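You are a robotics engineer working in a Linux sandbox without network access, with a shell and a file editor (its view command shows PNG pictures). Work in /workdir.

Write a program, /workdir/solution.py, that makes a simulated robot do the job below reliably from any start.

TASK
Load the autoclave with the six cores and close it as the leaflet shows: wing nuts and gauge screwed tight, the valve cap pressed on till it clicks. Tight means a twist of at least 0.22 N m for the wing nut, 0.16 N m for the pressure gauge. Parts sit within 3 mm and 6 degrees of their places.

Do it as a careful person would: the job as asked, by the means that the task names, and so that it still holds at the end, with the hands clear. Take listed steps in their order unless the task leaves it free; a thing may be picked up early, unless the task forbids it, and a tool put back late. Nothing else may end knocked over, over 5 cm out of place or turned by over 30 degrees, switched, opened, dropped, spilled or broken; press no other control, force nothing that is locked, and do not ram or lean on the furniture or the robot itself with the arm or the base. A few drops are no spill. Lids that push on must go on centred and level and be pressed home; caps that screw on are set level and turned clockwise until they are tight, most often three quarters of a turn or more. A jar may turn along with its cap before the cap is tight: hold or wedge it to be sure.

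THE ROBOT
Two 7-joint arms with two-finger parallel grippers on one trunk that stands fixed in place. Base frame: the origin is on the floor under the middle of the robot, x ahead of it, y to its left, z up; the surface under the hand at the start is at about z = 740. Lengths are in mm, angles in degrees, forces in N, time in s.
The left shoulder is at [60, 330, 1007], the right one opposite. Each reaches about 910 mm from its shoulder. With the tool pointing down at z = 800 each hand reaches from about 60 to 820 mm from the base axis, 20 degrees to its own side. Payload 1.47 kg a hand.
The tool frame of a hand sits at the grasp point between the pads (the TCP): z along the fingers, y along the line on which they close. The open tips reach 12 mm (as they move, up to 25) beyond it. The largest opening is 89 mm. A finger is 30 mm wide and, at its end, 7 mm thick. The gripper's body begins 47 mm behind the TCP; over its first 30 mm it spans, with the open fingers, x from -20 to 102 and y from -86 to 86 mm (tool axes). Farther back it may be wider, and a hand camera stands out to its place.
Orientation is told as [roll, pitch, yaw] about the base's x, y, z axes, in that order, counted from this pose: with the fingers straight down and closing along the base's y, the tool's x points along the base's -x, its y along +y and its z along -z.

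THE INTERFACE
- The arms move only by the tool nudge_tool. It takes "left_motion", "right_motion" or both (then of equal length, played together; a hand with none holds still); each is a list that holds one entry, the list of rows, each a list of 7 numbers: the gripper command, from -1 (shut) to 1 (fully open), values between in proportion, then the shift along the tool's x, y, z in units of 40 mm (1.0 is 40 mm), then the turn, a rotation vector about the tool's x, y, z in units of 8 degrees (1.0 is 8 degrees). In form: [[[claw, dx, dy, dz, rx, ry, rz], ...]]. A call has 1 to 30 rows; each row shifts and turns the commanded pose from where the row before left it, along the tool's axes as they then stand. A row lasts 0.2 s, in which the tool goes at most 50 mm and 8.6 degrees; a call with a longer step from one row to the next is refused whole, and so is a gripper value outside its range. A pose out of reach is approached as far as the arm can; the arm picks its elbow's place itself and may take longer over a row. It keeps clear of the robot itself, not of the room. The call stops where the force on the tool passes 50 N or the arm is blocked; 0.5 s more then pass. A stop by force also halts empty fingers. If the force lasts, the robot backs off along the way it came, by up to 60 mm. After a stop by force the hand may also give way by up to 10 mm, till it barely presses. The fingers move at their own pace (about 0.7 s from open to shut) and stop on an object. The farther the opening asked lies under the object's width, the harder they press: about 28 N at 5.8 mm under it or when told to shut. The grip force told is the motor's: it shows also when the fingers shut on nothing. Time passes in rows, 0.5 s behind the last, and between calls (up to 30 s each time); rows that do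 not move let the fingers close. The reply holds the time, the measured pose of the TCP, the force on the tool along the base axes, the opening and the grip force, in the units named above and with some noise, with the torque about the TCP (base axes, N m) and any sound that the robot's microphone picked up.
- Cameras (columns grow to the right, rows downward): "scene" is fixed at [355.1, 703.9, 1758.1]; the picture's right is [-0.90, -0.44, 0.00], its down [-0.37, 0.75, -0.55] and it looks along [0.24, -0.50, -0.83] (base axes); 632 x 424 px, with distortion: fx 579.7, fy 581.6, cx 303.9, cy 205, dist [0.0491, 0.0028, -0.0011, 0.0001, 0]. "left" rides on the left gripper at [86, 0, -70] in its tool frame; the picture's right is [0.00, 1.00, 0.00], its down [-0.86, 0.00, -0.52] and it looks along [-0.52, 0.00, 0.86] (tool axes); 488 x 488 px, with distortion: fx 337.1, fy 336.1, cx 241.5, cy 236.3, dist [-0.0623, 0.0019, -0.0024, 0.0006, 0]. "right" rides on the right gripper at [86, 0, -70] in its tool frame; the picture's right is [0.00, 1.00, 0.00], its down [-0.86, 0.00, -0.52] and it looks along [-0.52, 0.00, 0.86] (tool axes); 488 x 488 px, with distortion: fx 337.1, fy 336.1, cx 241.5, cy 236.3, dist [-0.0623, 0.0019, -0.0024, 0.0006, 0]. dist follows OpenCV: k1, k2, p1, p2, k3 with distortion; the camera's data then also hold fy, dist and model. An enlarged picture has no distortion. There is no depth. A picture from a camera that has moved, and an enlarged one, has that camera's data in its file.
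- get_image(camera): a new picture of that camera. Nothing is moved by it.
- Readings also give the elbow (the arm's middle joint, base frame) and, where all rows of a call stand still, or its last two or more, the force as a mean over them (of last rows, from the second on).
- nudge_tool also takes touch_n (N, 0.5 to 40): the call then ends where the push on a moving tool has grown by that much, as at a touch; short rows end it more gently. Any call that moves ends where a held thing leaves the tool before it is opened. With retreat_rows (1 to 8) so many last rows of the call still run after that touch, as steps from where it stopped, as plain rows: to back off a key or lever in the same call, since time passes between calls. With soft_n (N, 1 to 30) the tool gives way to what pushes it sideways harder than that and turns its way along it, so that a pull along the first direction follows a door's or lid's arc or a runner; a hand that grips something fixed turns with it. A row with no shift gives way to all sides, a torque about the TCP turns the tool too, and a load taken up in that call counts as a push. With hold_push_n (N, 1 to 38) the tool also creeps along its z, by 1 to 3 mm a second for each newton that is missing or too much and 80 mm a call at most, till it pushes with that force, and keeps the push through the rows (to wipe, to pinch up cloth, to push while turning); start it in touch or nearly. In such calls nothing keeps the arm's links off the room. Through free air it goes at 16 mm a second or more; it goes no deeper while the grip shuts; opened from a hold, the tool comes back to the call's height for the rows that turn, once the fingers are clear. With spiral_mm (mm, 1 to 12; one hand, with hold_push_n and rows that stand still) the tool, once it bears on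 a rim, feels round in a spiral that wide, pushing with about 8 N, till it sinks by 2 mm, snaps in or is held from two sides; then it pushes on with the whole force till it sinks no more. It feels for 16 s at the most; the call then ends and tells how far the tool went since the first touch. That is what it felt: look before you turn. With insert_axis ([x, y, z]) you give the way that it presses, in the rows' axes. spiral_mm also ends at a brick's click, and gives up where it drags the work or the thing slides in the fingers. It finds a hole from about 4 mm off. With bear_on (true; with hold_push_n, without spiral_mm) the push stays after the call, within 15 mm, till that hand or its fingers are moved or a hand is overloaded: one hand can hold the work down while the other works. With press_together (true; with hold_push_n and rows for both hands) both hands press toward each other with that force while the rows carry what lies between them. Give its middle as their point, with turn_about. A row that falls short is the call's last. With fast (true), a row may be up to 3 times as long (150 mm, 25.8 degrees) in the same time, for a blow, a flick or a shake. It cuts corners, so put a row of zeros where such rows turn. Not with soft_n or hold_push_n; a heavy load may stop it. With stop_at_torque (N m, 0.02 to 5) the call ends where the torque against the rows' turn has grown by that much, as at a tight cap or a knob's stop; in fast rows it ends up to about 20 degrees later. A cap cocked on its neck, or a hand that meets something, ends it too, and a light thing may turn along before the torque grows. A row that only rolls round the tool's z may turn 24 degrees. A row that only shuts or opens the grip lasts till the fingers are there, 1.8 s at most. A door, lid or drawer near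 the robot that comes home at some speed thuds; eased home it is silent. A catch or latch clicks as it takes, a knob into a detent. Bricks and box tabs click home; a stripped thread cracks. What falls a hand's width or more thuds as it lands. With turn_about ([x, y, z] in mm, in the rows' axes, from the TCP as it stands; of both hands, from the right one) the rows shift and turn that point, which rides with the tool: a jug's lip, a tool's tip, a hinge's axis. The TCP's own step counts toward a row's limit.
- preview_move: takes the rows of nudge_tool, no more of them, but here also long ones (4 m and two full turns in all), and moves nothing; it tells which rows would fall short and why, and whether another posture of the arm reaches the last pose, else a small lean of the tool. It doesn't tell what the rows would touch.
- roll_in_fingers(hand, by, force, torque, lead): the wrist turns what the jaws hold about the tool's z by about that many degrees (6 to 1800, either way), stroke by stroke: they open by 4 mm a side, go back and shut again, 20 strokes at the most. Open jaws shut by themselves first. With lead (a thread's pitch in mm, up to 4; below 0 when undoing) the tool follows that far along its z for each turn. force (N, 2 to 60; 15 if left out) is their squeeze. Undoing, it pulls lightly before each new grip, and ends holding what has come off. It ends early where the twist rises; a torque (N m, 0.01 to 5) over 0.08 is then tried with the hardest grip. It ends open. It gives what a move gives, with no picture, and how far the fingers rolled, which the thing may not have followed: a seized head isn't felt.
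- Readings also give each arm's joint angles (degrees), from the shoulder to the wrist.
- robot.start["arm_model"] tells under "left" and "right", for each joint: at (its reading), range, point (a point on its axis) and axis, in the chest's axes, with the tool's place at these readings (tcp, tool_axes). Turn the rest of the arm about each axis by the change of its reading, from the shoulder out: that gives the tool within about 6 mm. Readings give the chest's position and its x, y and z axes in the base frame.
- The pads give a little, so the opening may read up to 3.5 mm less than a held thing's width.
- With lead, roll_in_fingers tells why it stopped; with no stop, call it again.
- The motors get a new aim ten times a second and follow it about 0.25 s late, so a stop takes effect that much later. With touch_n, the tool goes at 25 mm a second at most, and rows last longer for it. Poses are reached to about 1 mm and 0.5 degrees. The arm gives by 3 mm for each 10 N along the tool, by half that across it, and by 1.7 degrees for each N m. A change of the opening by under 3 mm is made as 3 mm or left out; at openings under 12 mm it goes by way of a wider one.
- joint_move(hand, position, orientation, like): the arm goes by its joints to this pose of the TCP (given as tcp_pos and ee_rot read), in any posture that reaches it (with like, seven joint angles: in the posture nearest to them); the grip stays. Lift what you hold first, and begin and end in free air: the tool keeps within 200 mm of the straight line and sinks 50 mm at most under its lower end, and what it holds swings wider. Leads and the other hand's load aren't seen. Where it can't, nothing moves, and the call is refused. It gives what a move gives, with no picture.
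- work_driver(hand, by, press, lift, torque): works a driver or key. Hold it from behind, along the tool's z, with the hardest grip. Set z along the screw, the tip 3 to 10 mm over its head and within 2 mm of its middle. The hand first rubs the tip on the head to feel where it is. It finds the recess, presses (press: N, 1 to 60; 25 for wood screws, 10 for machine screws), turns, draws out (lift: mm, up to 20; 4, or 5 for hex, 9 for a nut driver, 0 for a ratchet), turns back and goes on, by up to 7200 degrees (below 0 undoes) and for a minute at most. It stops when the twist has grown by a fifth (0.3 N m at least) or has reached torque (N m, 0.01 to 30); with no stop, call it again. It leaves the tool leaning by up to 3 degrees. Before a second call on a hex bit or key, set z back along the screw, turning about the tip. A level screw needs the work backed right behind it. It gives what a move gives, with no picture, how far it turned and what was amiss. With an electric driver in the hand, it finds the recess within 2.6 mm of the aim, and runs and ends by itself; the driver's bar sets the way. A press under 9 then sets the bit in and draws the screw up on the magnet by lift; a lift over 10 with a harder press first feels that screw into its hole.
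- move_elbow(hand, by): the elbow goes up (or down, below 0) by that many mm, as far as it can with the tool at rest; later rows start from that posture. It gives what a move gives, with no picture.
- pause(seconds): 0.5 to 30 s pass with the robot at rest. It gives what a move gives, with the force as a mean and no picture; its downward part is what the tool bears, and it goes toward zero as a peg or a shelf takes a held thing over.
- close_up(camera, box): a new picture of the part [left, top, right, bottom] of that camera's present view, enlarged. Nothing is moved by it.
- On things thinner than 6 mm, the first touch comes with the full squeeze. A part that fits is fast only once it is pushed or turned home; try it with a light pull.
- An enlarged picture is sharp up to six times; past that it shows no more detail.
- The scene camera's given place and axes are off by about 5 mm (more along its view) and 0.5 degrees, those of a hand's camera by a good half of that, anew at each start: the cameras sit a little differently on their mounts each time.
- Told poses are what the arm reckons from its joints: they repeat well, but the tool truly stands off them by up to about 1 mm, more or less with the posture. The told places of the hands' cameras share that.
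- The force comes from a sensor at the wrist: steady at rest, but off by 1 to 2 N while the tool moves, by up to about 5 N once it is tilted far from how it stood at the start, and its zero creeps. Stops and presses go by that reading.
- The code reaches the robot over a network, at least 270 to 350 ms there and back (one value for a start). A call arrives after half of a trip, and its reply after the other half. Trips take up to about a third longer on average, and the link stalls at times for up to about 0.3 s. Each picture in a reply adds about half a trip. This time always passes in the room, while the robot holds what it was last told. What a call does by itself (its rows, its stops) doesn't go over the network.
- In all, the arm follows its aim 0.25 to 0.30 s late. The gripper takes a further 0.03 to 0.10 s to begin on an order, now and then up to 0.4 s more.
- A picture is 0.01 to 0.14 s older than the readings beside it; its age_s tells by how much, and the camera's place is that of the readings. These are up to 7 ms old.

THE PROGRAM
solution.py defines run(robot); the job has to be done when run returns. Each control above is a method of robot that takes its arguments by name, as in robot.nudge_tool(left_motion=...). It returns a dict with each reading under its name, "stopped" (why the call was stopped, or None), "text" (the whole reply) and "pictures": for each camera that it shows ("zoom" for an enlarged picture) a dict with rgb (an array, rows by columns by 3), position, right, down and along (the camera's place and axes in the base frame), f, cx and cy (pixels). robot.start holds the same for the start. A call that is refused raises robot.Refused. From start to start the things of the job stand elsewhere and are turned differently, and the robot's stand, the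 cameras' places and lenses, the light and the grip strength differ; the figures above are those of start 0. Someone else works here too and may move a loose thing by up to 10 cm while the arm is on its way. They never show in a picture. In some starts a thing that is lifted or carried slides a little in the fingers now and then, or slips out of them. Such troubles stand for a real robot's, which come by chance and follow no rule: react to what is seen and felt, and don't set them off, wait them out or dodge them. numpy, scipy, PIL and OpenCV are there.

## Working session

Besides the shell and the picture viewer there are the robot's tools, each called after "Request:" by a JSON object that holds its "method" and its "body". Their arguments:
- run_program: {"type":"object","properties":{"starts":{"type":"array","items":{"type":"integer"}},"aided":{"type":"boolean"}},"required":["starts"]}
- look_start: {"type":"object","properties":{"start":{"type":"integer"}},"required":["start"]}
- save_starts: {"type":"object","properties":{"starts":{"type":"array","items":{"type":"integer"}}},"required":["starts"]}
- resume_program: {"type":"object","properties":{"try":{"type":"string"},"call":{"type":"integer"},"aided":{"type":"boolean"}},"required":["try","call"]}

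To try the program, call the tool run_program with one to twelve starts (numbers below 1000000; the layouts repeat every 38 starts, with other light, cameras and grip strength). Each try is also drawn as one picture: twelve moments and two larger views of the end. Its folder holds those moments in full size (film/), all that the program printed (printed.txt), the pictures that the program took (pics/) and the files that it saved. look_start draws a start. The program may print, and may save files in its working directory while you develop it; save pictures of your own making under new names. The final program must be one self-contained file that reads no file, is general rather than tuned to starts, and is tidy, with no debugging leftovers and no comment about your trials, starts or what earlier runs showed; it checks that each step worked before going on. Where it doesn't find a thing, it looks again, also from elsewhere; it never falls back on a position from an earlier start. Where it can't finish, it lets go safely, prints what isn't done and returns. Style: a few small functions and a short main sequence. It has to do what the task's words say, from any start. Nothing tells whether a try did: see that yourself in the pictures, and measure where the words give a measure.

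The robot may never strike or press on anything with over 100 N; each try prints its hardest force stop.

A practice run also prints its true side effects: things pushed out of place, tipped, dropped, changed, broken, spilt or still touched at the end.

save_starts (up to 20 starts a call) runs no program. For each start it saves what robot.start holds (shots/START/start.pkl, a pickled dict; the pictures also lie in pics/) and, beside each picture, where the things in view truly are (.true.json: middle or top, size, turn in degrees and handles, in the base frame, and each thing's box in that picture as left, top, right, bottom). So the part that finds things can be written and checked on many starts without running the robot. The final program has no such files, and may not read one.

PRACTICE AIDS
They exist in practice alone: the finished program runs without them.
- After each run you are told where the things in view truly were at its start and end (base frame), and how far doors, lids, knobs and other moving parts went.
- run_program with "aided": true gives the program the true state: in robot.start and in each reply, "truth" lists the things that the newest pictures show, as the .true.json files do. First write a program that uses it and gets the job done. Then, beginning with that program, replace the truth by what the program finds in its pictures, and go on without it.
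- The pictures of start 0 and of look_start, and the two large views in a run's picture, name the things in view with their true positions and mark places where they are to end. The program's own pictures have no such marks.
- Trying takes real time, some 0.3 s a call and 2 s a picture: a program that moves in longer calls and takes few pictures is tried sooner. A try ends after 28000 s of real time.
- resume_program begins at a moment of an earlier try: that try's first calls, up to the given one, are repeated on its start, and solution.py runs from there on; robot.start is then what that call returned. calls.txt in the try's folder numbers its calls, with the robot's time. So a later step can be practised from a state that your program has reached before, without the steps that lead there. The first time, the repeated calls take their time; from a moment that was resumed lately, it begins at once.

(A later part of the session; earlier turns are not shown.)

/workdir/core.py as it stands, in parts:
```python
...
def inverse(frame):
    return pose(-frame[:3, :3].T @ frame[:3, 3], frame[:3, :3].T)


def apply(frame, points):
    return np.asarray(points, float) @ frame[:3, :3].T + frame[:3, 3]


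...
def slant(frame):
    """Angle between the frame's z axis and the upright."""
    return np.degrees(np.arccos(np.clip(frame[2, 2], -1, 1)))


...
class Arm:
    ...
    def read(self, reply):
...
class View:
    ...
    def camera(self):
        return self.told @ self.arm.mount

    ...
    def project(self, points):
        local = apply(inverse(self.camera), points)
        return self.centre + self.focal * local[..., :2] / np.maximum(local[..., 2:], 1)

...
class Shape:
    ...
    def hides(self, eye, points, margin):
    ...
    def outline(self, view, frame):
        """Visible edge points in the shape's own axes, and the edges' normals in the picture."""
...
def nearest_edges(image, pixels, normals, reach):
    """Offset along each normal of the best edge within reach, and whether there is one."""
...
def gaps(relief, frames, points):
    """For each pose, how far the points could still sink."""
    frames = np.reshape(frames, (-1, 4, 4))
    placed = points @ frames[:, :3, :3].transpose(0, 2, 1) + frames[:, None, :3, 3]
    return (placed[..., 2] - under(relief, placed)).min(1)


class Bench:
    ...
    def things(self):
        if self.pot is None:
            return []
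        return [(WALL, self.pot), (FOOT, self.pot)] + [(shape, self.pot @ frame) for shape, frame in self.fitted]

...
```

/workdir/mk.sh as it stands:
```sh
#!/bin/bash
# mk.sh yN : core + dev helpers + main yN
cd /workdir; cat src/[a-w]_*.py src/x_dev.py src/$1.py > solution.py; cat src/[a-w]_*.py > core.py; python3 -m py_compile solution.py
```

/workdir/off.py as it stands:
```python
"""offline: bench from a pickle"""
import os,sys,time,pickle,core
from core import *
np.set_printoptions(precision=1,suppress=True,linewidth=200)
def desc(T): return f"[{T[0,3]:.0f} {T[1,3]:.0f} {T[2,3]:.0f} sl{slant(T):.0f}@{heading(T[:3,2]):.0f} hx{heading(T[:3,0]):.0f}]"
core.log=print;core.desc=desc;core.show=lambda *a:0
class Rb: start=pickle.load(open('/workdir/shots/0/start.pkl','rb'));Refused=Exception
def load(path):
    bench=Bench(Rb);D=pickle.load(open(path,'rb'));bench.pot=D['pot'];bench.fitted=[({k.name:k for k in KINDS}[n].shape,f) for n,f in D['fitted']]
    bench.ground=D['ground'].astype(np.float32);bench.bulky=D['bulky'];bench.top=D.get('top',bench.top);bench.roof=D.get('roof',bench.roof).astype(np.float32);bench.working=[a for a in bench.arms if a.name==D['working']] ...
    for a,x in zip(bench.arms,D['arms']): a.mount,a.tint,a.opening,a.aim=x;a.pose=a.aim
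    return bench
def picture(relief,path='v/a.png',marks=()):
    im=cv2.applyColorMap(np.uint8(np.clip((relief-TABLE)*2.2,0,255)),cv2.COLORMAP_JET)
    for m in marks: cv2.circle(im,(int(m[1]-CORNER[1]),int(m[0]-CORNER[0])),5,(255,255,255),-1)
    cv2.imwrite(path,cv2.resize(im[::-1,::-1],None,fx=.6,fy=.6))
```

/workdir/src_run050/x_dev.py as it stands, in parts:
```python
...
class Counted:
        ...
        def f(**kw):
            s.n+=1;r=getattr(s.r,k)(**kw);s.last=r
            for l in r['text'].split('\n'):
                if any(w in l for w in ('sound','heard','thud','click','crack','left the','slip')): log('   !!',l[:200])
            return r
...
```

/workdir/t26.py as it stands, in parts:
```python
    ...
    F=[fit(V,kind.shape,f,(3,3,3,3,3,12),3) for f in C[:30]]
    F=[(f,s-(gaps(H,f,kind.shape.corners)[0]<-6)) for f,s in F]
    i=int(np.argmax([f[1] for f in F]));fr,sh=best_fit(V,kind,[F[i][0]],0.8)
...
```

```bash
cd /workdir; python3 - <<'E'
s=open('t26.py').read()
a=s.index("    F=[(f,s-(gaps");b=s.index("    T=[x")
s=s[:a]+'''    def through(f):
        seen=[]
        for view in V:
            view.blockers=view.blockers[:1]+[e for e in b.things() if e[0] is not shape]
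            points,normals=shape.outline(view,top);placed=apply(top,points);view.blockers=view.blockers[:1]
            behind=kind.shape.hides(apply(inverse(f),view.camera[:3,3]),apply(inverse(f),placed),-1)
            if behind.any(): seen+=list(nearest_edges(view.rgb,view.project(placed[behind]),normals[behind],2)[1])
        return np.mean(seen) if seen else 0,len(seen)
    F=[(f,s-(gaps(H,f,kind.shape.corners)[0]<-6)-0.5*through(f)[0]-.15*(slant(f)>150)) for f,s in F]
    i=int(np.argmax([f[1] for f in F]));fr,sh=F[i];print('thr %.2f %d'%through(fr),end=' ')
'''+s[b:]
open('t26.py','w').write(s)
E
(timeout 550 python3 t26.py '*' core > v/o1.txt 2>&1;  for k in washer cap; do python3 t26.py '*' $k; done >> v/o1.txt ) & (timeout 550 python3 t26.py '*' none > v/o2.txt 2>&1);  wait; cat v/o1.txt v/o2.txt | sed 's/stray_//; s/.pkl//'
```

```text
thr 0.52 161 start0/0238_core 415 1s 2s rank 11 share 0.49 -> 0.49 [-14 24 -43 sl0@84 hx-1] off 0.9 gap -0
thr 0.67 134 start10/0199_core 423 1s 2s rank 0 share 0.35 -> 0.35 [-13 37 -63 sl93@-82 hx8] off 1.8 gap -2
thr 0.71 189 start12/0314_core 302 0s 2s rank 13 share 0.43 -> 0.43 [-25 -20 -28 sl94@-28 hx62] off 1.4 gap -1
thr 0.84 144 start3/0153_core 536 1s 2s rank 2 share 0.28 -> 0.28 [7 10 -63 sl88@60 hx150] off 2.2 gap -1
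thr 0.49 112 start8/0201_core 418 1s 2s rank 7 share 0.48 -> 0.48 [-18 37 -63 sl94@-71 hx19] off 2.0 gap -3
thr 0.00 0 start14/0230_washer 1672 1s 2s rank 11 share 0.79 -> 0.79 [-34 4 17 sl1@167 hx-2] off 3.2 gap 3
thr 0.00 0 start17/0254_washer 1665 1s 2s rank 3 share 0.76 -> 0.76 [26 -21 15 sl2@-156 hx3] off 2.4 gap 1
thr 0.00 0 start2/0227_washer 1670 1s 2s rank 6 share 0.73 -> 0.73 [28 -24 14 sl2@164 hx-1] off 0.8 gap -0
thr 0.00 0 start4/0225_washer 1670 1s 2s rank 2 share 0.71 -> 0.71 [30 -21 16 sl1@151 hx-4] off 2.6 gap 2
thr 0.00 0 start5/0220_washer 1675 1s 2s rank 3 share 0.75 -> 0.75 [-32 6 15 sl1@-142 hx-1] off 1.5 gap 1
thr 0.00 0 start7/0237_washer 1669 1s 2s rank 3 share 0.77 -> 0.77 [-3 30 16 sl1@174 hx6] off 2.8 gap 2
thr 0.00 0 start9/0221_washer 1669 1s 2s rank 4 share 0.72 -> 0.72 [25 -27 12 sl2@174 hx2] off 1.4 gap -2
thr 0.00 7 start14/0284_cap 1672 5s 7s rank 3 share 0.76 -> 0.76 [33 -29 15 sl1@176 hx-2] off -1.0 gap 1
thr 0.00 0 start17/0313_cap 1665 5s 6s rank 3 share 0.78 -> 0.78 [-6 30 14 sl1@-84 hx2] off -1.0 gap -1
thr 0.00 0 start2/0285_cap 1670 5s 6s rank 9 share 0.82 -> 0.82 [-33 3 14 sl2@-85 hx-4] off -1.0 gap -1
thr 0.00 0 start4/0279_cap 1670 5s 7s rank 0 share 0.85 -> 0.85 [-33 2 16 sl1@-27 hx-7] off -1.0 gap 2
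thr 0.00 0 start5/0278_cap 1675 5s 7s rank 3 share 0.81 -> 0.81 [37 2 14 sl4@-165 hx1] off -1.0 gap -1
thr 0.00 0 start9/0280_cap 1669 5s 6s rank 1 share 0.87 -> 0.87 [-38 1 13 sl0@116 hx1] off -1.0 gap -1
thr 1.00 127 start0/0164_none 533 1s 2s rank 0 share 0.12 -> 0.12 [21 -13 -31 sl97@59 hx149] off 26.7 gap -5
thr 0.97 150 start0/0209_none 415 1s 2s rank 0 share 0.13 -> 0.13 [-12 -14 -31 sl97@-102 hx-12] off 28.5 gap -5
thr 1.00 74 start10/0121_none 539 1s 2s rank 4 share 0.17 -> 0.17 [29 1 -78 sl2@-172 hx4] off -1.0 gap -2
thr 0.99 122 start10/0168_none 423 1s 2s rank 4 share 0.14 -> 0.14 [-14 -11 -66 sl92@-89 hx1] off 48.6 gap -5
thr 1.00 149 start12/0190_none 535 1s 2s rank 18 share 0.15 -> 0.15 [18 -6 -33 sl96@31 hx121] off 29.0 gap -6
thr 1.00 154 start12/0234_none 414 1s 2s rank 6 share 0.11 -> 0.11 [-12 -12 -30 sl94@-100 hx-10] off 26.4 gap -3
thr 0.97 150 start12/0282_none 302 0s 2s rank 0 share 0.12 -> 0.12 [-11 -12 -31 sl96@-99 hx-9] off 26.5 gap -4
thr 0.00 0 start14/0203_none 1672 1s 2s rank 16 share 0.31 -> 0.31 [67 -30 2 sl1@172 hx5] off 80.1 gap 2
thr 0.00 0 start17/0226_none 1665 1s 2s rank 2 share 0.4 -> 0.4 [66 -35 15 sl0@-116 hx0] off 85.5 gap 1
thr 0.00 0 start2/0198_none 1670 1s 2s rank 8 share 0.43 -> 0.43 [69 -30 16 sl2@66 hx-4] off 80.4 gap 15
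thr 1.00 113 start3/0126_none 536 1s 3s rank 26 share 0.21 -> 0.21 [-19 14 -64 sl97@59 hx149] off -1.0 gap -5
thr 0.00 0 start4/0197_none 1670 1s 2s rank 1 share 0.37 -> 0.37 [65 -29 14 sl1@-5 hx-2] off 78.3 gap 1
thr 0.00 0 start5/0194_none 1675 1s 2s rank 2 share 0.37 -> 0.37 [65 -35 15 sl2@-169 hx-1] off 84.2 gap 1
thr 0.00 0 start7/0211_none 1669 1s 2s rank 6 share 0.38 -> 0.38 [65 -35 14 sl1@-114 hx-1] off 84.5 gap -0
thr 1.00 89 start8/0115_none 536 1s 3s rank 9 share 0.16 -> 0.16 [25 2 -79 sl2@-13 hx-2] off -1.0 gap -3
thr 1.00 104 start8/0174_none 418 1s 3s rank 12 share 0.15 -> 0.15 [-22 15 -63 sl98@57 hx147] off 49.9 gap -4
thr 0.00 0 start9/0192_none 1669 1s 2s rank 6 share 0.21 -> 0.21 [66 -29 -1 sl1@10 hx4] off 80.7 gap -1
```

```bash
cd /workdir && ./mk.sh y9 && wc -l src/*.py
```

```text
    76 src/a_head.py
   141 src/b_arm.py
    88 src/c_view.py
   162 src/d_fit.py
   127 src/e_parts.py
   154 src/f_room.py
   160 src/g_find.py
   343 src/h_handle.py
   221 src/i_steps.py
    21 src/x1.py
    19 src/x2.py
    19 src/x3.py
    21 src/x4.py
    23 src/x5.py
    10 src/x6.py
    32 src/x7.py
    59 src/x_base.py
    39 src/x_dev.py
    45 src/x_exp.py
    13 src/y1.py
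    14 src/y10.py
    46 src/y11.py
    18 src/y12.py
    14 src/y13.py
     7 src/y14.py
    30 src/y15.py
    25 src/y16.py
    60 src/y17.py
    11 src/y2.py
    20 src/y3.py
    40 src/y4.py
    51 src/y5.py
    51 src/y6.py
     9 src/y7.py
    13 src/y8.py
     5 src/y9.py
  2187 total
```

```bash
cd /workdir && cat src/i_steps.py
```

```text
# ---------------------------------------------------------------- fastening

Thread = namedtuple("Thread", "pitch home tips thickness opening torque")
THREADS = {NUT: Thread(1.25, 19, 16, 4, 48, 0.4), GAUGE: Thread(1.5, 40, 40, 22, 64, 0.34)}


def overhead(bench, point):
    """The arm that reaches the point from the most nearly upright, and its pose there at the end of a stroke."""
    options = []
    for arm, lean in product(bench.arms, (0, 1.5, 3, 5, 8)):
        bearing = heading(point - arm.shoulder)
        end = pose(point, turn(polar(lean, bearing - 90)) @ pointing(bearing + 90)) @ pose([0, 0, -tip_reach(4)])
        ease = np.interp(arm.solve(raised(end, 22))[1][0], [-99, -20, 15], [-79, 0, 3])
        options.append((ease - 2 * lean + (arm is bench.working), arm, end))
    return max(options, key=lambda option: option[0])[1:]


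def tighten(arm, limit, torque):
    """Creeps round by up to so many degrees; tells whether the twist, read at rest, got this high."""
    while limit > 0:
        before = arm.aim
        if arm.move(before @ spin(25), twist=1, stop_at_torque=max(0.05, torque - max(0, arm.torque[2]))):
            show(arm, "    creep")  #D
            for _ in range(4):
                arm.move(arm.aim @ spin(1), rest=2)
                log("    twist", round(torque, 2), arm.torque, arm.width)  #D
                if arm.torque[2] >= torque:
                    return True
        limit -= max(4, wrap(heading(before[:3, 1]) - heading(arm.aim[:3, 1])))
        log("    crept", round(limit), arm.torque, arm.width)  #D
    return False


def screw(bench, kind, seat, tight):
    """Turns a part by its flat faces, half a turn at a time, until it is nearly home or tight. Its seat follows."""
    thread = THREADS[kind]
    arm, end = overhead(bench, apply(bench.pot @ seat, [0, 0, thread.tips]))
    left, arm.opening = wrap(heading((bench.pot @ seat)[:3, 0]) - heading(end[:3, 1]), 180) + 90, thread.opening
    glide(bench, arm, end @ spin(-left))
    if lower(arm, end @ spin(-left)) > 3:
        raise Trouble(f"the hand does not get down to the {kind.name}")
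    rubs = False
    for _ in range(24):
        start, zero = arm.aim, arm.torque[2]
        arm.grip(0)
        if abs(arm.width - thread.thickness) > 2.5:
            raise Trouble(f"the jaws have missed the {kind.name}")
        free = min(left, (seat[2, 3] - thread.home) / thread.pitch * 360 - 60)
        if free > 5 and not rubs:
            rubs = arm.move(start @ spin(free / 2), start @ spin(free), twist=12, stop_at_torque=0.12)
            done = not tight and (rubs or free < left)
        else:
            done = not tight or tighten(arm, left - 10, zero + thread.torque)
        stroke = wrap(heading(start[:3, 1]) - heading(arm.aim[:3, 1]) - 90) + 90
        sunk = min(thread.pitch * stroke / 360, seat[2, 3] - thread.home)
        seat[:], left, arm.opening = raised(seat, -sunk) @ spin(-stroke), left - stroke, thread.opening
        show(arm, f"  stroke {stroke:.0f} z {seat[2, 3]:.2f}")  #D
        if done:
            log("  screwed", kind.name, tight, desc(seat), "to go", round((seat[2, 3] - thread.home) / thread.pitch * 360))  #D
            arm.move(arm.aim, raised(arm.aim, kind.shape.corners[:, 2].max() - thread.tips + 12), step=6)
            return
        end, back = raised(end, -sunk), 180 * (left < 40)
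        arm.move(arm.aim, *[end @ spin(-left - back * share) for share in (0, 0.5, 1)], twist=23.5)
        left += back
    raise Trouble(f"the {kind.name} does not get tight")


def press(bench, kind, seat):
    """Presses the cap home with the shut finger tips, which keep clear of the gauge."""
    frame, heard = bench.pot @ seat, "".join(arm.heard for arm in bench.arms)
    outward = heading(frame[:3, 3] - bench.pot[:3, 3])
    top = apply(frame, [0, 0, 23 + tip_reach(0)]) + polar(7, outward)
    tools = np.array([pose(top, pointing(outward + yaw)) for yaw in (0, 180)])
    arm, tool = tips_over(bench, tools, np.ones(2, bool))
    arm.heard = heard
    if not 0.5 < lower(arm, tool) < 7:
        raise Trouble(f"the {kind.name} is not felt on the valve")
    zero = arm.force[2]
    for _ in range(14):
        arm.move(raised(arm.aim, -2), step=1, rest=2)
        show(arm, "  press")  #D
        clicked = "snap" in arm.heard or "click" in arm.heard
        if arm.force[2] - zero > (15 if clicked else 36):
            break
    arm.move(raised(arm.aim, 60), step=10)
    if not clicked:
        raise Trouble(f"the {kind.name} has not clicked")


# ---------------------------------------------------------------- the steps

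def check(bench, kind, seat, strict):
    """Looks at a seat from two sides; returns the pose of the part on it, or None. Both are in the pot's axes.

    A strict look asks for better proof that a part is there, or that a core is cocked.
    """
    views, radius = [], kind.shape.radius + (55 if kind is CORE else 15)
    for leans in ((16, 26, 8), (-14, -7, 0)):
        goal = bench.pot @ seat
        views.append(watch(bench, bench.working, middle(kind, goal), 230, radius, (180, 130, 230, 100, 260), leans=leans))
        refit_pot(bench, bench.working, (kind.shape, goal))
        views[-1].rebase(bench.pot)
    starts = seat @ np.array(standing(180) if kind in THREADS else standing())
    frame, share = best_fit(views, kind, list(starts), 0 if kind is GAUGE else 0.9, 0.84 * (strict and kind is CORE))
    log("  check", kind.name, desc(frame), "seat", desc(seat), round(share, 2))  #D
    for view in views: drawn(view, (kind.shape, frame), name=f"check{views.index(view)}_" + kind.name)  #D
    empty = fit(views, RING, seat, (1, 1, 0.1, 0.1, 0.1, 0.1), 2)[1] - 0.25 if kind is CORE else 0
    log("    empty", empty)  #D
    if share < (max(0.45, empty) if kind is CORE else 0.5 + 0.08 * strict) or frame[2, 3] < seat[2, 3] - 3:
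        return None
    if kind is CORE:
        refit_tray(bench, views, frame)
    return frame


def refit_tray(bench, views, core):
    """Follows the tray that was put in last, which a core may have nudged."""
    shape, seat = [entry for entry in bench.fitted if entry[0] is not CORE.shape][-1]
    for view in views:
        view.blockers = [entry for entry in view.blockers if entry[0] is not shape] + [(CORE.shape, core)]
    frame, share = fit(views, shape, seat, (1, 1, 0.03, 0.05, 0.05, 2), 2)
    log("  tray", desc(seat), "->", desc(frame), round(share, 2), "core in tray", apply(inverse(frame), core[:3, 3]))  #D
    if share > 0.4:
        seat[:] = frame


def sits(frame, seats):
    """Whether a part in this pose is in its place."""
    askew = np.abs(wrap(heading(frame[:3, 0]) - heading(seats[:, :3, 0].T))).min()
    return apart(frame, seats[0]) < 2.8 and frame[2, 3] - seats[0, 2, 3] < 3 and slant(frame) < 5.5 and askew < 4


def persist(step, bench, kind, *details):
    """Repeats a step that runs into trouble, each time a little differently."""
    bench.doubt, bench.relays, bench.near = 0, 0, None
    while True:
        try:
            return step(bench, kind, *details)
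        except (Trouble, bench.robot.Refused) as trouble:
            log("TROUBLE", trouble)  #D
            bench.doubt, bench.near = bench.doubt + 0.3, bench.working.pose[:3, 3]
            let_go(bench.working)
            if bench.doubt > 3:
                raise Lost(trouble) from None


def install(bench, kind, seats, base=np.eye(4)):
    """Fetches a part and sets it on one of the seats on the base. That and the pose returned are in the pot's axes."""
    frame = check(bench, kind, base @ seats[0], True) if bench.doubt else None
    for _ in range(10):
        placed, goals = True, base @ seats
        if frame is not None and sits(frame, goals):
            seat = pose([*frame[:2, 3], goals[0, 2, 3]]) @ spin(heading(frame[:3, 0]))
            bench.fitted.append((kind.shape, seat))
            keep(bench)  #D
            return seat
        cocked = frame is not None and kind is CORE and slant(frame) < 25
        if cocked:
            coax(bench, bench.pot @ frame, bench.pot @ goals[0])
        else:
            frame = find(bench, kind, bench.near) if frame is None else bench.pot @ frame
            goal, placed = carry(bench, kind, frame, bench.pot @ goals)
            bench.near = middle(kind, goal)
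        frame = check(bench, kind, goals[0], cocked) if placed else None
    raise Trouble(f"the {kind.name} does not go into its place")


def load_tray(bench, kind, seat, level):
    """Puts a tray into the pot and a core into each of its rings. Returns the tray's pose."""
    tray = persist(install, bench, kind, seat @ kind.turns)
    for ring in RINGS:
        persist(install, bench, CORE, pose(ring + level * UP) @ ANY_TURN, tray)
    return tray


def load_cores(bench):
    carrier = load_tray(bench, CARRIER, pose(-80 * UP), 4)
    load_tray(bench, SHELF, pose([*carrier[:2, 3], -46]), 3)


def cover_pot(bench):
    persist(install, bench, SEAL, ANY_TURN)
    persist(install, bench, LID, pose(8 * UP) @ spin(-90) @ LID.turns)
    for stud in STUDS:
        persist(install, bench, WASHER, pose(stud + 14 * UP) @ ANY_TURN)


def fasten_nuts(bench):
    """Runs each nut down, and only then tightens them crosswise, so that the lid stays level."""
    nuts = []
    for stud in STUDS:
        nuts.append(persist(install, bench, NUT, pose(stud + 26.5 * UP) @ ANY_TURN))
        persist(screw, bench, NUT, nuts[-1], False)
    for nut in nuts[::2] + nuts[1::2]:
        persist(screw, bench, NUT, nut, True)


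def fit_gauge(bench):
    persist(screw, bench, GAUGE, persist(install, bench, GAUGE, pose(44.5 * UP) @ ANY_TURN), True)


def fit_cap(bench):
    persist(press, bench, CAP, persist(install, bench, CAP, pose(polar(36, -90, 20.5)) @ ANY_TURN))


def run(robot):
    bench = Bench(robot)
    steps = {"finding the pot": find_pot, "loading the cores": load_cores, "seal, lid and washers": cover_pot,
             "wing nuts": fasten_nuts, "gauge": fit_gauge, "valve cap": fit_cap}
    try:
        for name, step in list(steps.items()):
            step(bench)
            del steps[name]
    except (Lost, robot.Refused) as reason:
        log("LOST", reason)  #D
        print(f"Not done: {'; '.join(steps)} ({reason}).")
    else:
        print("The autoclave is loaded and closed.")
    bench.working.park()
```

```bash
cd /workdir && cat src/h_handle.py
```

```text
# ---------------------------------------------------------------- planning

def squared(kind, frame):
    """A part's pose made exactly upright if it nearly is, or with its x axis level if it lies and that makes no odds."""
    roll = wrap(heading(frame[2]) + 90, 180)
    if slant(frame) < 5:
        return pose(frame[:3, 3]) @ spin(heading(frame[:3, 0]))
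    if 45 < slant(frame) < 175 and (kind.round or abs(roll) < 9):
        return frame @ spin(roll)
    return frame


def strain(arm, tools, usable):
    """How awkward the usable poses are for the arm; infinite for the rest, and out of reach or by the parked arm."""
    ease, usable = np.full(len(tools), -99.0), usable & (tools[:, 2, 2] < -0.38)
    for back in (0, 200):
        usable &= np.linalg.norm(tools[:, :2, 3] - back * tools[:, :2, 2] - arm.home[:2, 3] * [1, -1], axis=1) > 270
    if usable.any():
        ease[usable] = arm.solve(tools[usable])[1]
    return np.where(ease < -24, np.inf, np.maximum(0, 15 - ease) / 20) + 2 * (1 + tools[:, 2, 2])


def lifted(tools, by):
    return tools + np.multiply.outer(by, pose(UP) - np.eye(4))


def grasps(bench, kind, frame, tight, wide):
    """For each arm and way to hold the part, the best pose to take it from: cost, arm, grip and tool pose."""
    found = []
    for grip in kind.grips:
        parts = np.tile(squared(kind, frame) @ kind.turns, (len(grip.tools), 1, 1))
        tools, hand = parts @ np.repeat(grip.tools, len(kind.turns), axis=0), hand_points(grip.width, grip.width + 12)
        sunk = np.where(tight > TABLE, tight, TABLE - 3) if grip.shallow else tight
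        tools = lifted(tools, np.maximum(0, 1.5 - gaps(sunk, tools, hand)))
        bite = grip.bite(np.linalg.inv(parts) @ raised(tools, 2.5 * grip.shallow))
        cost = 1.5 * (1 - bite) + 0.5 * (gaps(wide, tools, hand) < 1) + bench.doubt * bench.dice.random(len(tools))
        usable = (bite > grip.least) & (np.abs(tools[:, 2, 1]) < 0.4)
        for arm in bench.arms:
            total = cost + np.maximum(*(strain(arm, lifted(tools, by), usable) for by in (0, 110)))
            total = total.reshape(len(grip.tools), -1)
            best = total.argmin(1) + len(kind.turns) * np.arange(len(total))
            found += [(total.flat[i], arm, grip, tools[i], parts[i]) for i in best if np.isfinite(total.flat[i])]
    return sorted(found, key=lambda entry: entry[0])


def landing(reliefs, arm, grip, held, seats, drop):
    """The cost of the best seat for a part so held, that seat, and how far above it the hand may have to let go."""
    tools, hand = seats @ inverse(held), hand_points(grip.width + 4)
    rise, worst = (np.maximum(-3, 1 - gaps(relief, tools, hand)) for relief in reliefs)
    hover = np.clip(TABLE + 160 - seats[:, 2, 3], 30, 110)
    cost = np.maximum(*(strain(arm, lifted(tools, by), rise < drop) for by in (rise, hover)))
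    cost += (rise + 3) / 5 + np.minimum(worst - rise, 15) / 25
    return cost.min(), seats[cost.argmin()], rise[cost.argmin()]


def free_spots(bench, kind, frame, shoulder):
    """Bare places well inside the bench from which the arm with this shoulder takes a part with ease; then one close by."""
    spots = block(range(300, 800, 15), range(-500, 500, 15), [TABLE])
    clear, way = under(bench.room((kind.shape, frame)), spots) - kind.shape.radius, np.linalg.norm(spots - frame[:3, 3], axis=1)
    inside = under(cv2.distanceTransform(np.uint8(bench.top), cv2.DIST_L2, 5), spots)
    cost = (np.abs(np.linalg.norm((spots - shoulder)[:, :2], axis=1) - 480) + way / 3 - 4 * np.minimum(clear, 55)
            - 2 * np.minimum(inside, 170) + 60 * bench.doubt * bench.dice.random(len(spots)) + 1e4 * (clear < 15))
    chosen = []
    for spot in spots[np.argsort(cost)[:np.sum(clear >= 15)]]:
        if len(chosen) < 6 and all(np.linalg.norm(spot - other) > 90 for other in chosen):
            chosen.append(spot)
    return chosen + [spots[np.argmin(cost + 2 * way)]]


def set_down(kind, spot, yaws, tips):
    """Poses on the bench at this spot, tipped about the part's x axis by so many degrees."""
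    tipped = [pose(axes=turn([tip, 0, 0])) for tip in tips]
    return np.array([pose(spot) @ spin(yaw) @ raised(frame, -apply(frame, kind.shape.corners)[:, 2].min())
                     for yaw in yaws for frame in tipped])


def plan(bench, kind, frame, seats):
    """Arm, grip, tool pose, the part's pose and its goals: the seats if one grasp serves, else a place on the bench.

    There the part is stood up if that can be done; a wing nut rights itself from a lean. None if no hand can take it.
    """
    reliefs = [bench.relief(margin, without=(kind.shape, frame)) for margin in (2, 5)]
    options = grasps(bench, kind, frame, *reliefs)
    shoulder = bench.nearest(seats[0, :3, 3] * [1, (-1) ** (bench.relays // 2), 1]).shoulder
    spots = free_spots(bench, kind, frame, shoulder)
    limit = 4 + kind.drop / 5 + bench.relays if bench.doubt < 0.8 or bench.relays else 0
    leans = (0, -27, 27) if kind is NUT else [0]
    tiers = [(seats, kind.drop * (1 + 0.1 * min(3, bench.relays)), limit)]
    tiers += [(set_down(kind, spot, range(0, 360, 30), leans), 3, 4 + bench.relays) for spot in spots]
    for spot in spots * int(slant(frame) > 45):
        yaws, tip = heading(spot - shoulder) + np.array([-130, -90, -50]), 120 if kind is NUT and slant(frame) > 150 else 90
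        tiers.append((np.vstack([goal @ kind.turns for goal in set_down(kind, spot, yaws, [tip])]), 6, 4))
    for goals, drop, limit in tiers + [(goals, drop, np.inf) for goals, drop, _ in tiers]:
        best, long_way = (limit, None), goals is seats or apart(goals[0], frame) > 40 * limit
        for cost, arm, grip, tool, part in options:
            if cost < best[0] and not (grip.shallow and long_way):
                cost += landing(reliefs, arm, grip, inverse(tool) @ part, goals, drop)[0]
                best = min(best, (cost, (arm, grip, tool, part, goals)), key=lambda entry: entry[0])
        if best[1]:
            log("plan", kind.name, best[1][0].name, "cost", round(best[0], 2), "of", len(options), "direct" if goals is seats else "relay " + desc(goals[0]), "tool", desc(best[1][2]), "in part", desc(inverse(best[1][3]) @ best[1][2]))  #D
            return best[1]
    return None


# ---------------------------------------------------------------- handling

# Where round its seat a part is tried in turn; x is toward the camera, which sees a held part a little too far off.
SEARCH = np.vstack([np.zeros(3), polar(1.3, [180, 0, 240, 120, 300, 60]), polar(2.6, [150, 210, 90, 270, 30, 330])]) - [0.8, 0, 0]


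def line_up(arm, tool, tries=2):
    """Brings the hand right over the pose by its readings, from which the aim drifts off."""
    for _ in range(tries):
        log("    off", arm.pose[:3, 3] - tool[:3, 3])  #D
        arm.aim = arm.pose
        arm.move(raised(tool, max(0, arm.pose[2, 3] - tool[2, 3])))
        if apart(arm.pose, tool) < 0.5:
            break
    log("    off end", arm.pose[:3, 3] - tool[:3, 3])  #D


def lower(arm, tool, step=10):
    """Takes the hand straight down to the pose or to a touch; returns how far short it stayed."""
    line_up(arm, tool)
    if arm.pose[2, 3] - tool[2, 3] <= 8 or step <= 2 or not arm.move(raised(tool, 8), step=step, touch_n=5):
        arm.move(tool, step=2, touch_n=5, rest=1)
    log("    miss", arm.pose[:3, 3] - tool[:3, 3])  #D
    return arm.pose[2, 3] - tool[2, 3]


def steer(arm, tool):
    """Edges the hand closely over the pose; the arm sticks and slips round its aim."""
    for _ in range(8):
        log("    steer", arm.pose[:3, 3] - tool[:3, 3])  #D
        if apart(arm.pose, tool) < 0.35:
            break
        arm.move(pose(0.6 * (tool - arm.pose)[:3, 3]) @ arm.aim, rest=1)


def let_go(arm, room=5):
    """Eases off if the hand bears on something, opens the jaws a little and takes the hand up, in the plane of its pads."""
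    if arm.stopped or arm.pose[2, 3] - arm.aim[2, 3] > 1:
        arm.move(raised(arm.aim, arm.pose[2, 3] - arm.aim[2, 3] + 0.5))
    arm.grip(max(arm.opening, arm.width + room))
    away = pose(35 * (UP - arm.aim[2, 1] * arm.aim[:3, 1]))
    arm.move(away @ arm.aim, step=6)
    arm.move(*arm.drawn_in([away @ arm.aim]))


def tips_over(bench, tools, usable):
    """Takes a shut hand to just above the easiest of the usable poses; returns the arm and that pose."""
    costs = np.array([strain(arm, tools, usable) + 0.3 * (arm is not bench.working) for arm in bench.arms])
    if not np.isfinite(costs.min()):
        raise Trouble("no hand gets there")
    side, index = np.unravel_index(costs.argmin(), costs.shape)
    bench.arms[side].opening = 0
    glide(bench, bench.arms[side], tools[index])
    return bench.arms[side], tools[index]


def coax(bench, frame, goal):
    """Slides a core that rides on the rim of its ring into the ring, under the shut finger tips."""
    way, outward = polar(7, heading((goal - frame)[:3, 3])), heading(goal[:3, 3] - bench.pot[:3, 3])
    tools = np.array([pose(goal[:3, 3] + polar(1.5, outward, 26), pointing(outward + yaw, tilt)) @ pose([0, 0, -tip_reach(0)])
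                      for yaw, tilt in ((180, 9), (0, -9))])
    arm, tool = tips_over(bench, pose(-0.4 * way) @ tools, gaps(bench.relief(1), tools, hand_points(0)) > -2)
    for _ in range(3):
        if 1 < lower(arm, raised(tool, -3), step=2) < 10:
            arm.move(pose(way) @ arm.aim, step=0.4, hold_push_n=5, insert_axis=(-arm.aim[2, :3]).tolist())
            show(arm, "  coaxed")  #D
        arm.move(raised(arm.aim, 8), step=4)
    arm.move(raised(arm.aim, 70), step=10)


def pushes(kind, frame, way, relief, width):
    """Poses from which a hand this far open can move a part this way, and how far down its side the tips then bear.

    An open hand pinches it. A shut one pushes from behind or, where the figure is below 0, stands on top of it.
    """
    centre, bearing, shut = np.append(middle(kind, frame)[:2], TABLE), heading(way), hand_points(0)
    own, tips = heights([(kind.shape, frame)]), shut[shut[:, 2] > tip_reach(0) - 15]
    back = np.max((centre - apply(frame, kind.shape.corners)) @ polar(1, bearing))
    leans = [np.eye(3)] + [turn(polar(lean, side)) for lean, side in product((15, 24, 40), range(0, 360, 45))]
    behind = [pose(centre - polar(back + gap, bearing) + polar(aside, bearing + 90), lean @ pointing(bearing + yaw))
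              for lean, yaw, gap, aside in product(leans, (90, 270), (12, 26), (0, -9, 9, -18, 18)) if not width]
    over = [pose(centre, pointing(yaw, tilt)) @ pose([shift * np.sign(tilt), 0, 0])
            for yaw, tilt, shift in product(range(0, 360, 10), (-45, -25, 0, 14, 19, 30, 45, 55, 65), (15, 9 if width else 21))]
    tools, hand = np.array(behind + over) @ pose([0, 0, -tip_reach(0)]), hand_points(*{0, width})
    clear = [gaps(relief, pose(share * way) @ tools, hand) for share in np.linspace(0, 1, 6)]
    tools = lifted(tools, 2 - np.min(clear + [gaps(cv2.dilate(own, disc(3)), tools, hand_points(width))], axis=0))
    bite = -gaps(cv2.erode(own, disc(1)), pose(polar(0 if width else back + 15, bearing)) @ tools, tips)
    usable = bite > 5 if width else (bite > 2.5) | (gaps(cv2.erode(own, disc(3)), tools, tips) < 3)
    return tools[usable], np.where(bite > 2.5, np.minimum(bite, 14), -25)[usable]


def shove(bench, kind, frame):
    """Slides a part that no hand can take toward open bench; returns about where it is then."""
    relief, room = bench.relief(2, without=(kind.shape, frame)), bench.room((kind.shape, frame))
    centre, options = middle(kind, frame), []
    for way in polar(np.tile([75, 40], 12), range(0, 360, 15)):
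        track = centre + np.outer(np.linspace(0.2, 1, 9), way)
        uphill = under(relief, track).max() > apply(frame, kind.shape.corners)[:, 2].min() + 5
        if uphill or not under(room, track[-1]) or centre[0] + 1.6 * way[0] < min(centre[0], bench.pot[0, 3] - 190):
            continue
        gain = min(under(room, track[-1]), 90) / 12 + np.linalg.norm(way) / 15 - 2 * bench.doubt * bench.dice.random()
        gain += 10 * bool(grasps(bench, kind, pose(0.7 * way) @ frame, relief, relief))
        for width in (0, min(89, 2 * kind.shape.radius + 12)):
            tools, bites = pushes(kind, frame, way, relief, width)
            for arm in bench.arms:
                costs = sum(strain(arm, pose(shift) @ tools, True) for shift in (0 * way, way, 100 * UP)) - bites / 4
                costs += np.linalg.norm(centre + way - arm.shoulder) / 20 - gain - 2 * bool(width)
                options += [(cost, arm, tool, bite, way, width) for cost, tool, bite in zip(costs, tools, bites)]
    cost, arm, tool, bite, way, width = min(options, key=lambda option: option[0], default=[np.inf] * 6)
    if not np.isfinite(cost):
        raise Trouble(f"the {kind.name} lies where no hand can take it")
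    log("shove", kind.name, round(cost, 2), arm.name, desc(tool), way, bite, width)  #D
    arm.opening = width
    glide(bench, arm, tool)
    lower(arm, tool if bite > 0 else raised(tool, -8))
    arm.grip(0)
    manner = {"touch_n": 12} if bite > 0 else {"hold_push_n": 5, "insert_axis": (-arm.aim[2, :3]).tolist()}
    arm.move(pose(way) @ arm.aim, step=3, **manner)
    show(arm, "  shoved")  #D
    arm.move(pose(2 * UP - 0.1 * way) @ arm.aim, step=3)
    let_go(arm, 12)
    return pose(0.8 * way) @ frame


def take(bench, kind, frame, seats):
    """Grips the part; returns the arm, the grip, the part's pose in the hand and where it can go. None if no hand can."""
    for _ in range(3):
        choice = plan(bench, kind, frame, seats)
        if choice is None:
            return None
        arm, grip, tool, part, goals = choice
        arm.opening = grip.width + 12
        glide(bench, arm, tool)
        arm.move(rest=1)
        view = snap(arm, middle(kind, frame), kind.shape.radius + 20, bench.things())
        seen, share = fit([view], kind.shape, frame, (2, 2, 0.3, 0.5, 0.5, 3))
        log("  hover", desc(seen), round(share, 2))  #D
        drawn(view, (kind.shape, seen), name="hover_" + kind.name)  #D
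        if share < 0.3:
            raise Trouble(f"the {kind.name} has moved")
        shift, frame = pose(middle(kind, seen) - middle(kind, frame)), seen
        if np.linalg.norm(shift[:3, 3]) < 2.5:
            break
    short = lower(arm, shift @ tool)
    if short > 3 + grip.shallow:
        show(arm, "  down")  #D
        raise Trouble(f"something is in the way of the {kind.name}")
    if short > 0.6 and not arm.stopped:
        arm.move(raised(arm.aim, -short), touch_n=5)
    arm.grip(0)
    show(arm, "  shut")  #D
    if abs(arm.width - grip.width) > 4:
        raise Trouble(f"the jaws have missed the {kind.name}")
    bench.spent.append((None, middle(kind, frame)))
    bench.ground = bench.cleared(kind.shape, frame)
    return arm, grip, inverse(arm.pose) @ shift @ part, goals


def in_hand(bench, arm, kind, held):
    """Sees how the part now lies in the hand and, if the pot is in view, where exactly that stands."""
    arm.move(rest=1)
    start = arm.pose @ held
    view = snap(arm, middle(kind, start), kind.shape.radius + 15, bench.things())
    if arm.width > 3 and len(kind.shape.outline(view, start)[0]) < 60:
        log("  hidden in hand")  #D
        return held
    turned = [start @ spin(by) for by in ([0] if kind.round else (0, -5, 5, -12, 12))]
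    swung = [nudged(start, by * np.eye(6)[4], kind.shape.middle, arm.pose[:3, :3]) for by in (-12, 12)]
    firm, slid = (max((fit([view], kind.shape, frame, spread, reach, arm.pose[:3, :3]) for frame in frames), key=lambda entry: entry[1])
                  for frames, spread, reach in ((turned, (1.5, 1, 0.03, 2, 0.1, 6), 3), (turned + swung, (1.5, 1, 3, 2, 6, 6), 6)))
    frame, share = slid if slid[1] > firm[1] + 0.1 else firm
    if kind.round:
        frame = frame @ spin(-heading((inverse(start) @ frame)[:3, 0]))
    log("    firm", desc(inverse(arm.pose) @ firm[0]), round(firm[1], 2), "slid", desc(inverse(arm.pose) @ slid[0]), round(slid[1], 2))  #D
    log("  in hand", desc(held), "->", desc(inverse(arm.pose) @ frame), round(share, 2))  #D
    drawn(view, (kind.shape, frame), name="hand_" + kind.name)  #D
    if share < 0.3 or arm.width < 3:
        raise Trouble(f"the {kind.name} is not in the hand as it should be")
    if apart(frame, bench.pot) < 100:
        refit_pot(bench, arm, (kind.shape, frame))
    return inverse(arm.pose) @ frame


def deliver(bench, arm, kind, grip, held, goals, drop, slack):
    """Lifts the part and sets it down on the best of the goals, trying round it where it sticks. Returns that goal."""
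    if arm.move(raised(arm.aim, 25), step=10):
        raise Trouble(f"the {kind.name} did not come up")
    reliefs, seats = [bench.relief(margin) for margin in (2, 5)], inverse(bench.pot) @ goals
    for _ in range(3):
        _, goal, rise = landing(reliefs, arm, grip, held, bench.pot @ seats, drop + 20)
        glide(bench, arm, goal @ inverse(held), apply(held, kind.shape.corners))
        seat, before, held = inverse(bench.pot) @ goal, held, in_hand(bench, arm, kind, held)
        if np.abs(apply(held, kind.shape.corners) - apply(before, kind.shape.corners)).max() < 3:
            break
    first = held
    for offset in apply(spin(heading(arm.aim[:3, 0])), SEARCH[:3 if kind is CORE else None]):
        goal = bench.pot @ seat
        tool = pose(offset) @ goal @ inverse(held)
        halts = [height for height in (rise + 25, rise) if 3 < height < arm.pose[2, 3] - tool[2, 3] - 10]
        if all(lower(arm, raised(tool, height), step=3) < 2 for height in halts):
            lower(arm, raised(tool, -5), step=2)
        gap = arm.pose[2, 3] - tool[2, 3]
        show(arm, f"  set: rise {rise:.1f} gap {gap:.1f} part {desc(arm.pose @ held)} goal {desc(goal)}")  #D
        if abs(arm.width - grip.width) > 4:
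            raise Trouble(f"the {kind.name} has left the hand")
        if gap < -3:
            raise Trouble(f"the {kind.name} has not met its seat")
        if gap < max(1.3 * rise + 1, slack):
            if min(rise, gap) > 3:
                arm.move(raised(arm.aim, 0.8), rest=1)
                steer(arm, raised(tool, gap + 1))
            return goal
        arm.move(raised(arm.aim, 5))
        held = in_hand(bench, arm, kind, first)
    raise Trouble(f"the {kind.name} does not go down")


def carry(bench, kind, frame, seats):
    """Takes the part to a seat, or to a better place on the bench; returns where. In trouble it puts it back."""
    taken = take(bench, kind, frame, seats)
    if taken is None:
        return shove(bench, kind, frame), False
    arm, grip, held, goals = taken
    source = arm.pose
    for hand in bench.arms:
        hand.heard = ""
    try:
        goal = deliver(bench, arm, kind, grip, held, goals, *((kind.drop, kind.slack) if goals is seats else (3, 4)))
    except Trouble:
        arm.move(rest=3)
        if arm.width > 3:
            glide(bench, arm, source, apply(held, kind.shape.corners))
            lower(arm, source, step=2)
        raise
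    let_go(arm, 5 if goals is seats else 12)
    bench.relays += goals is not seats
    return goal, goals is seats
```

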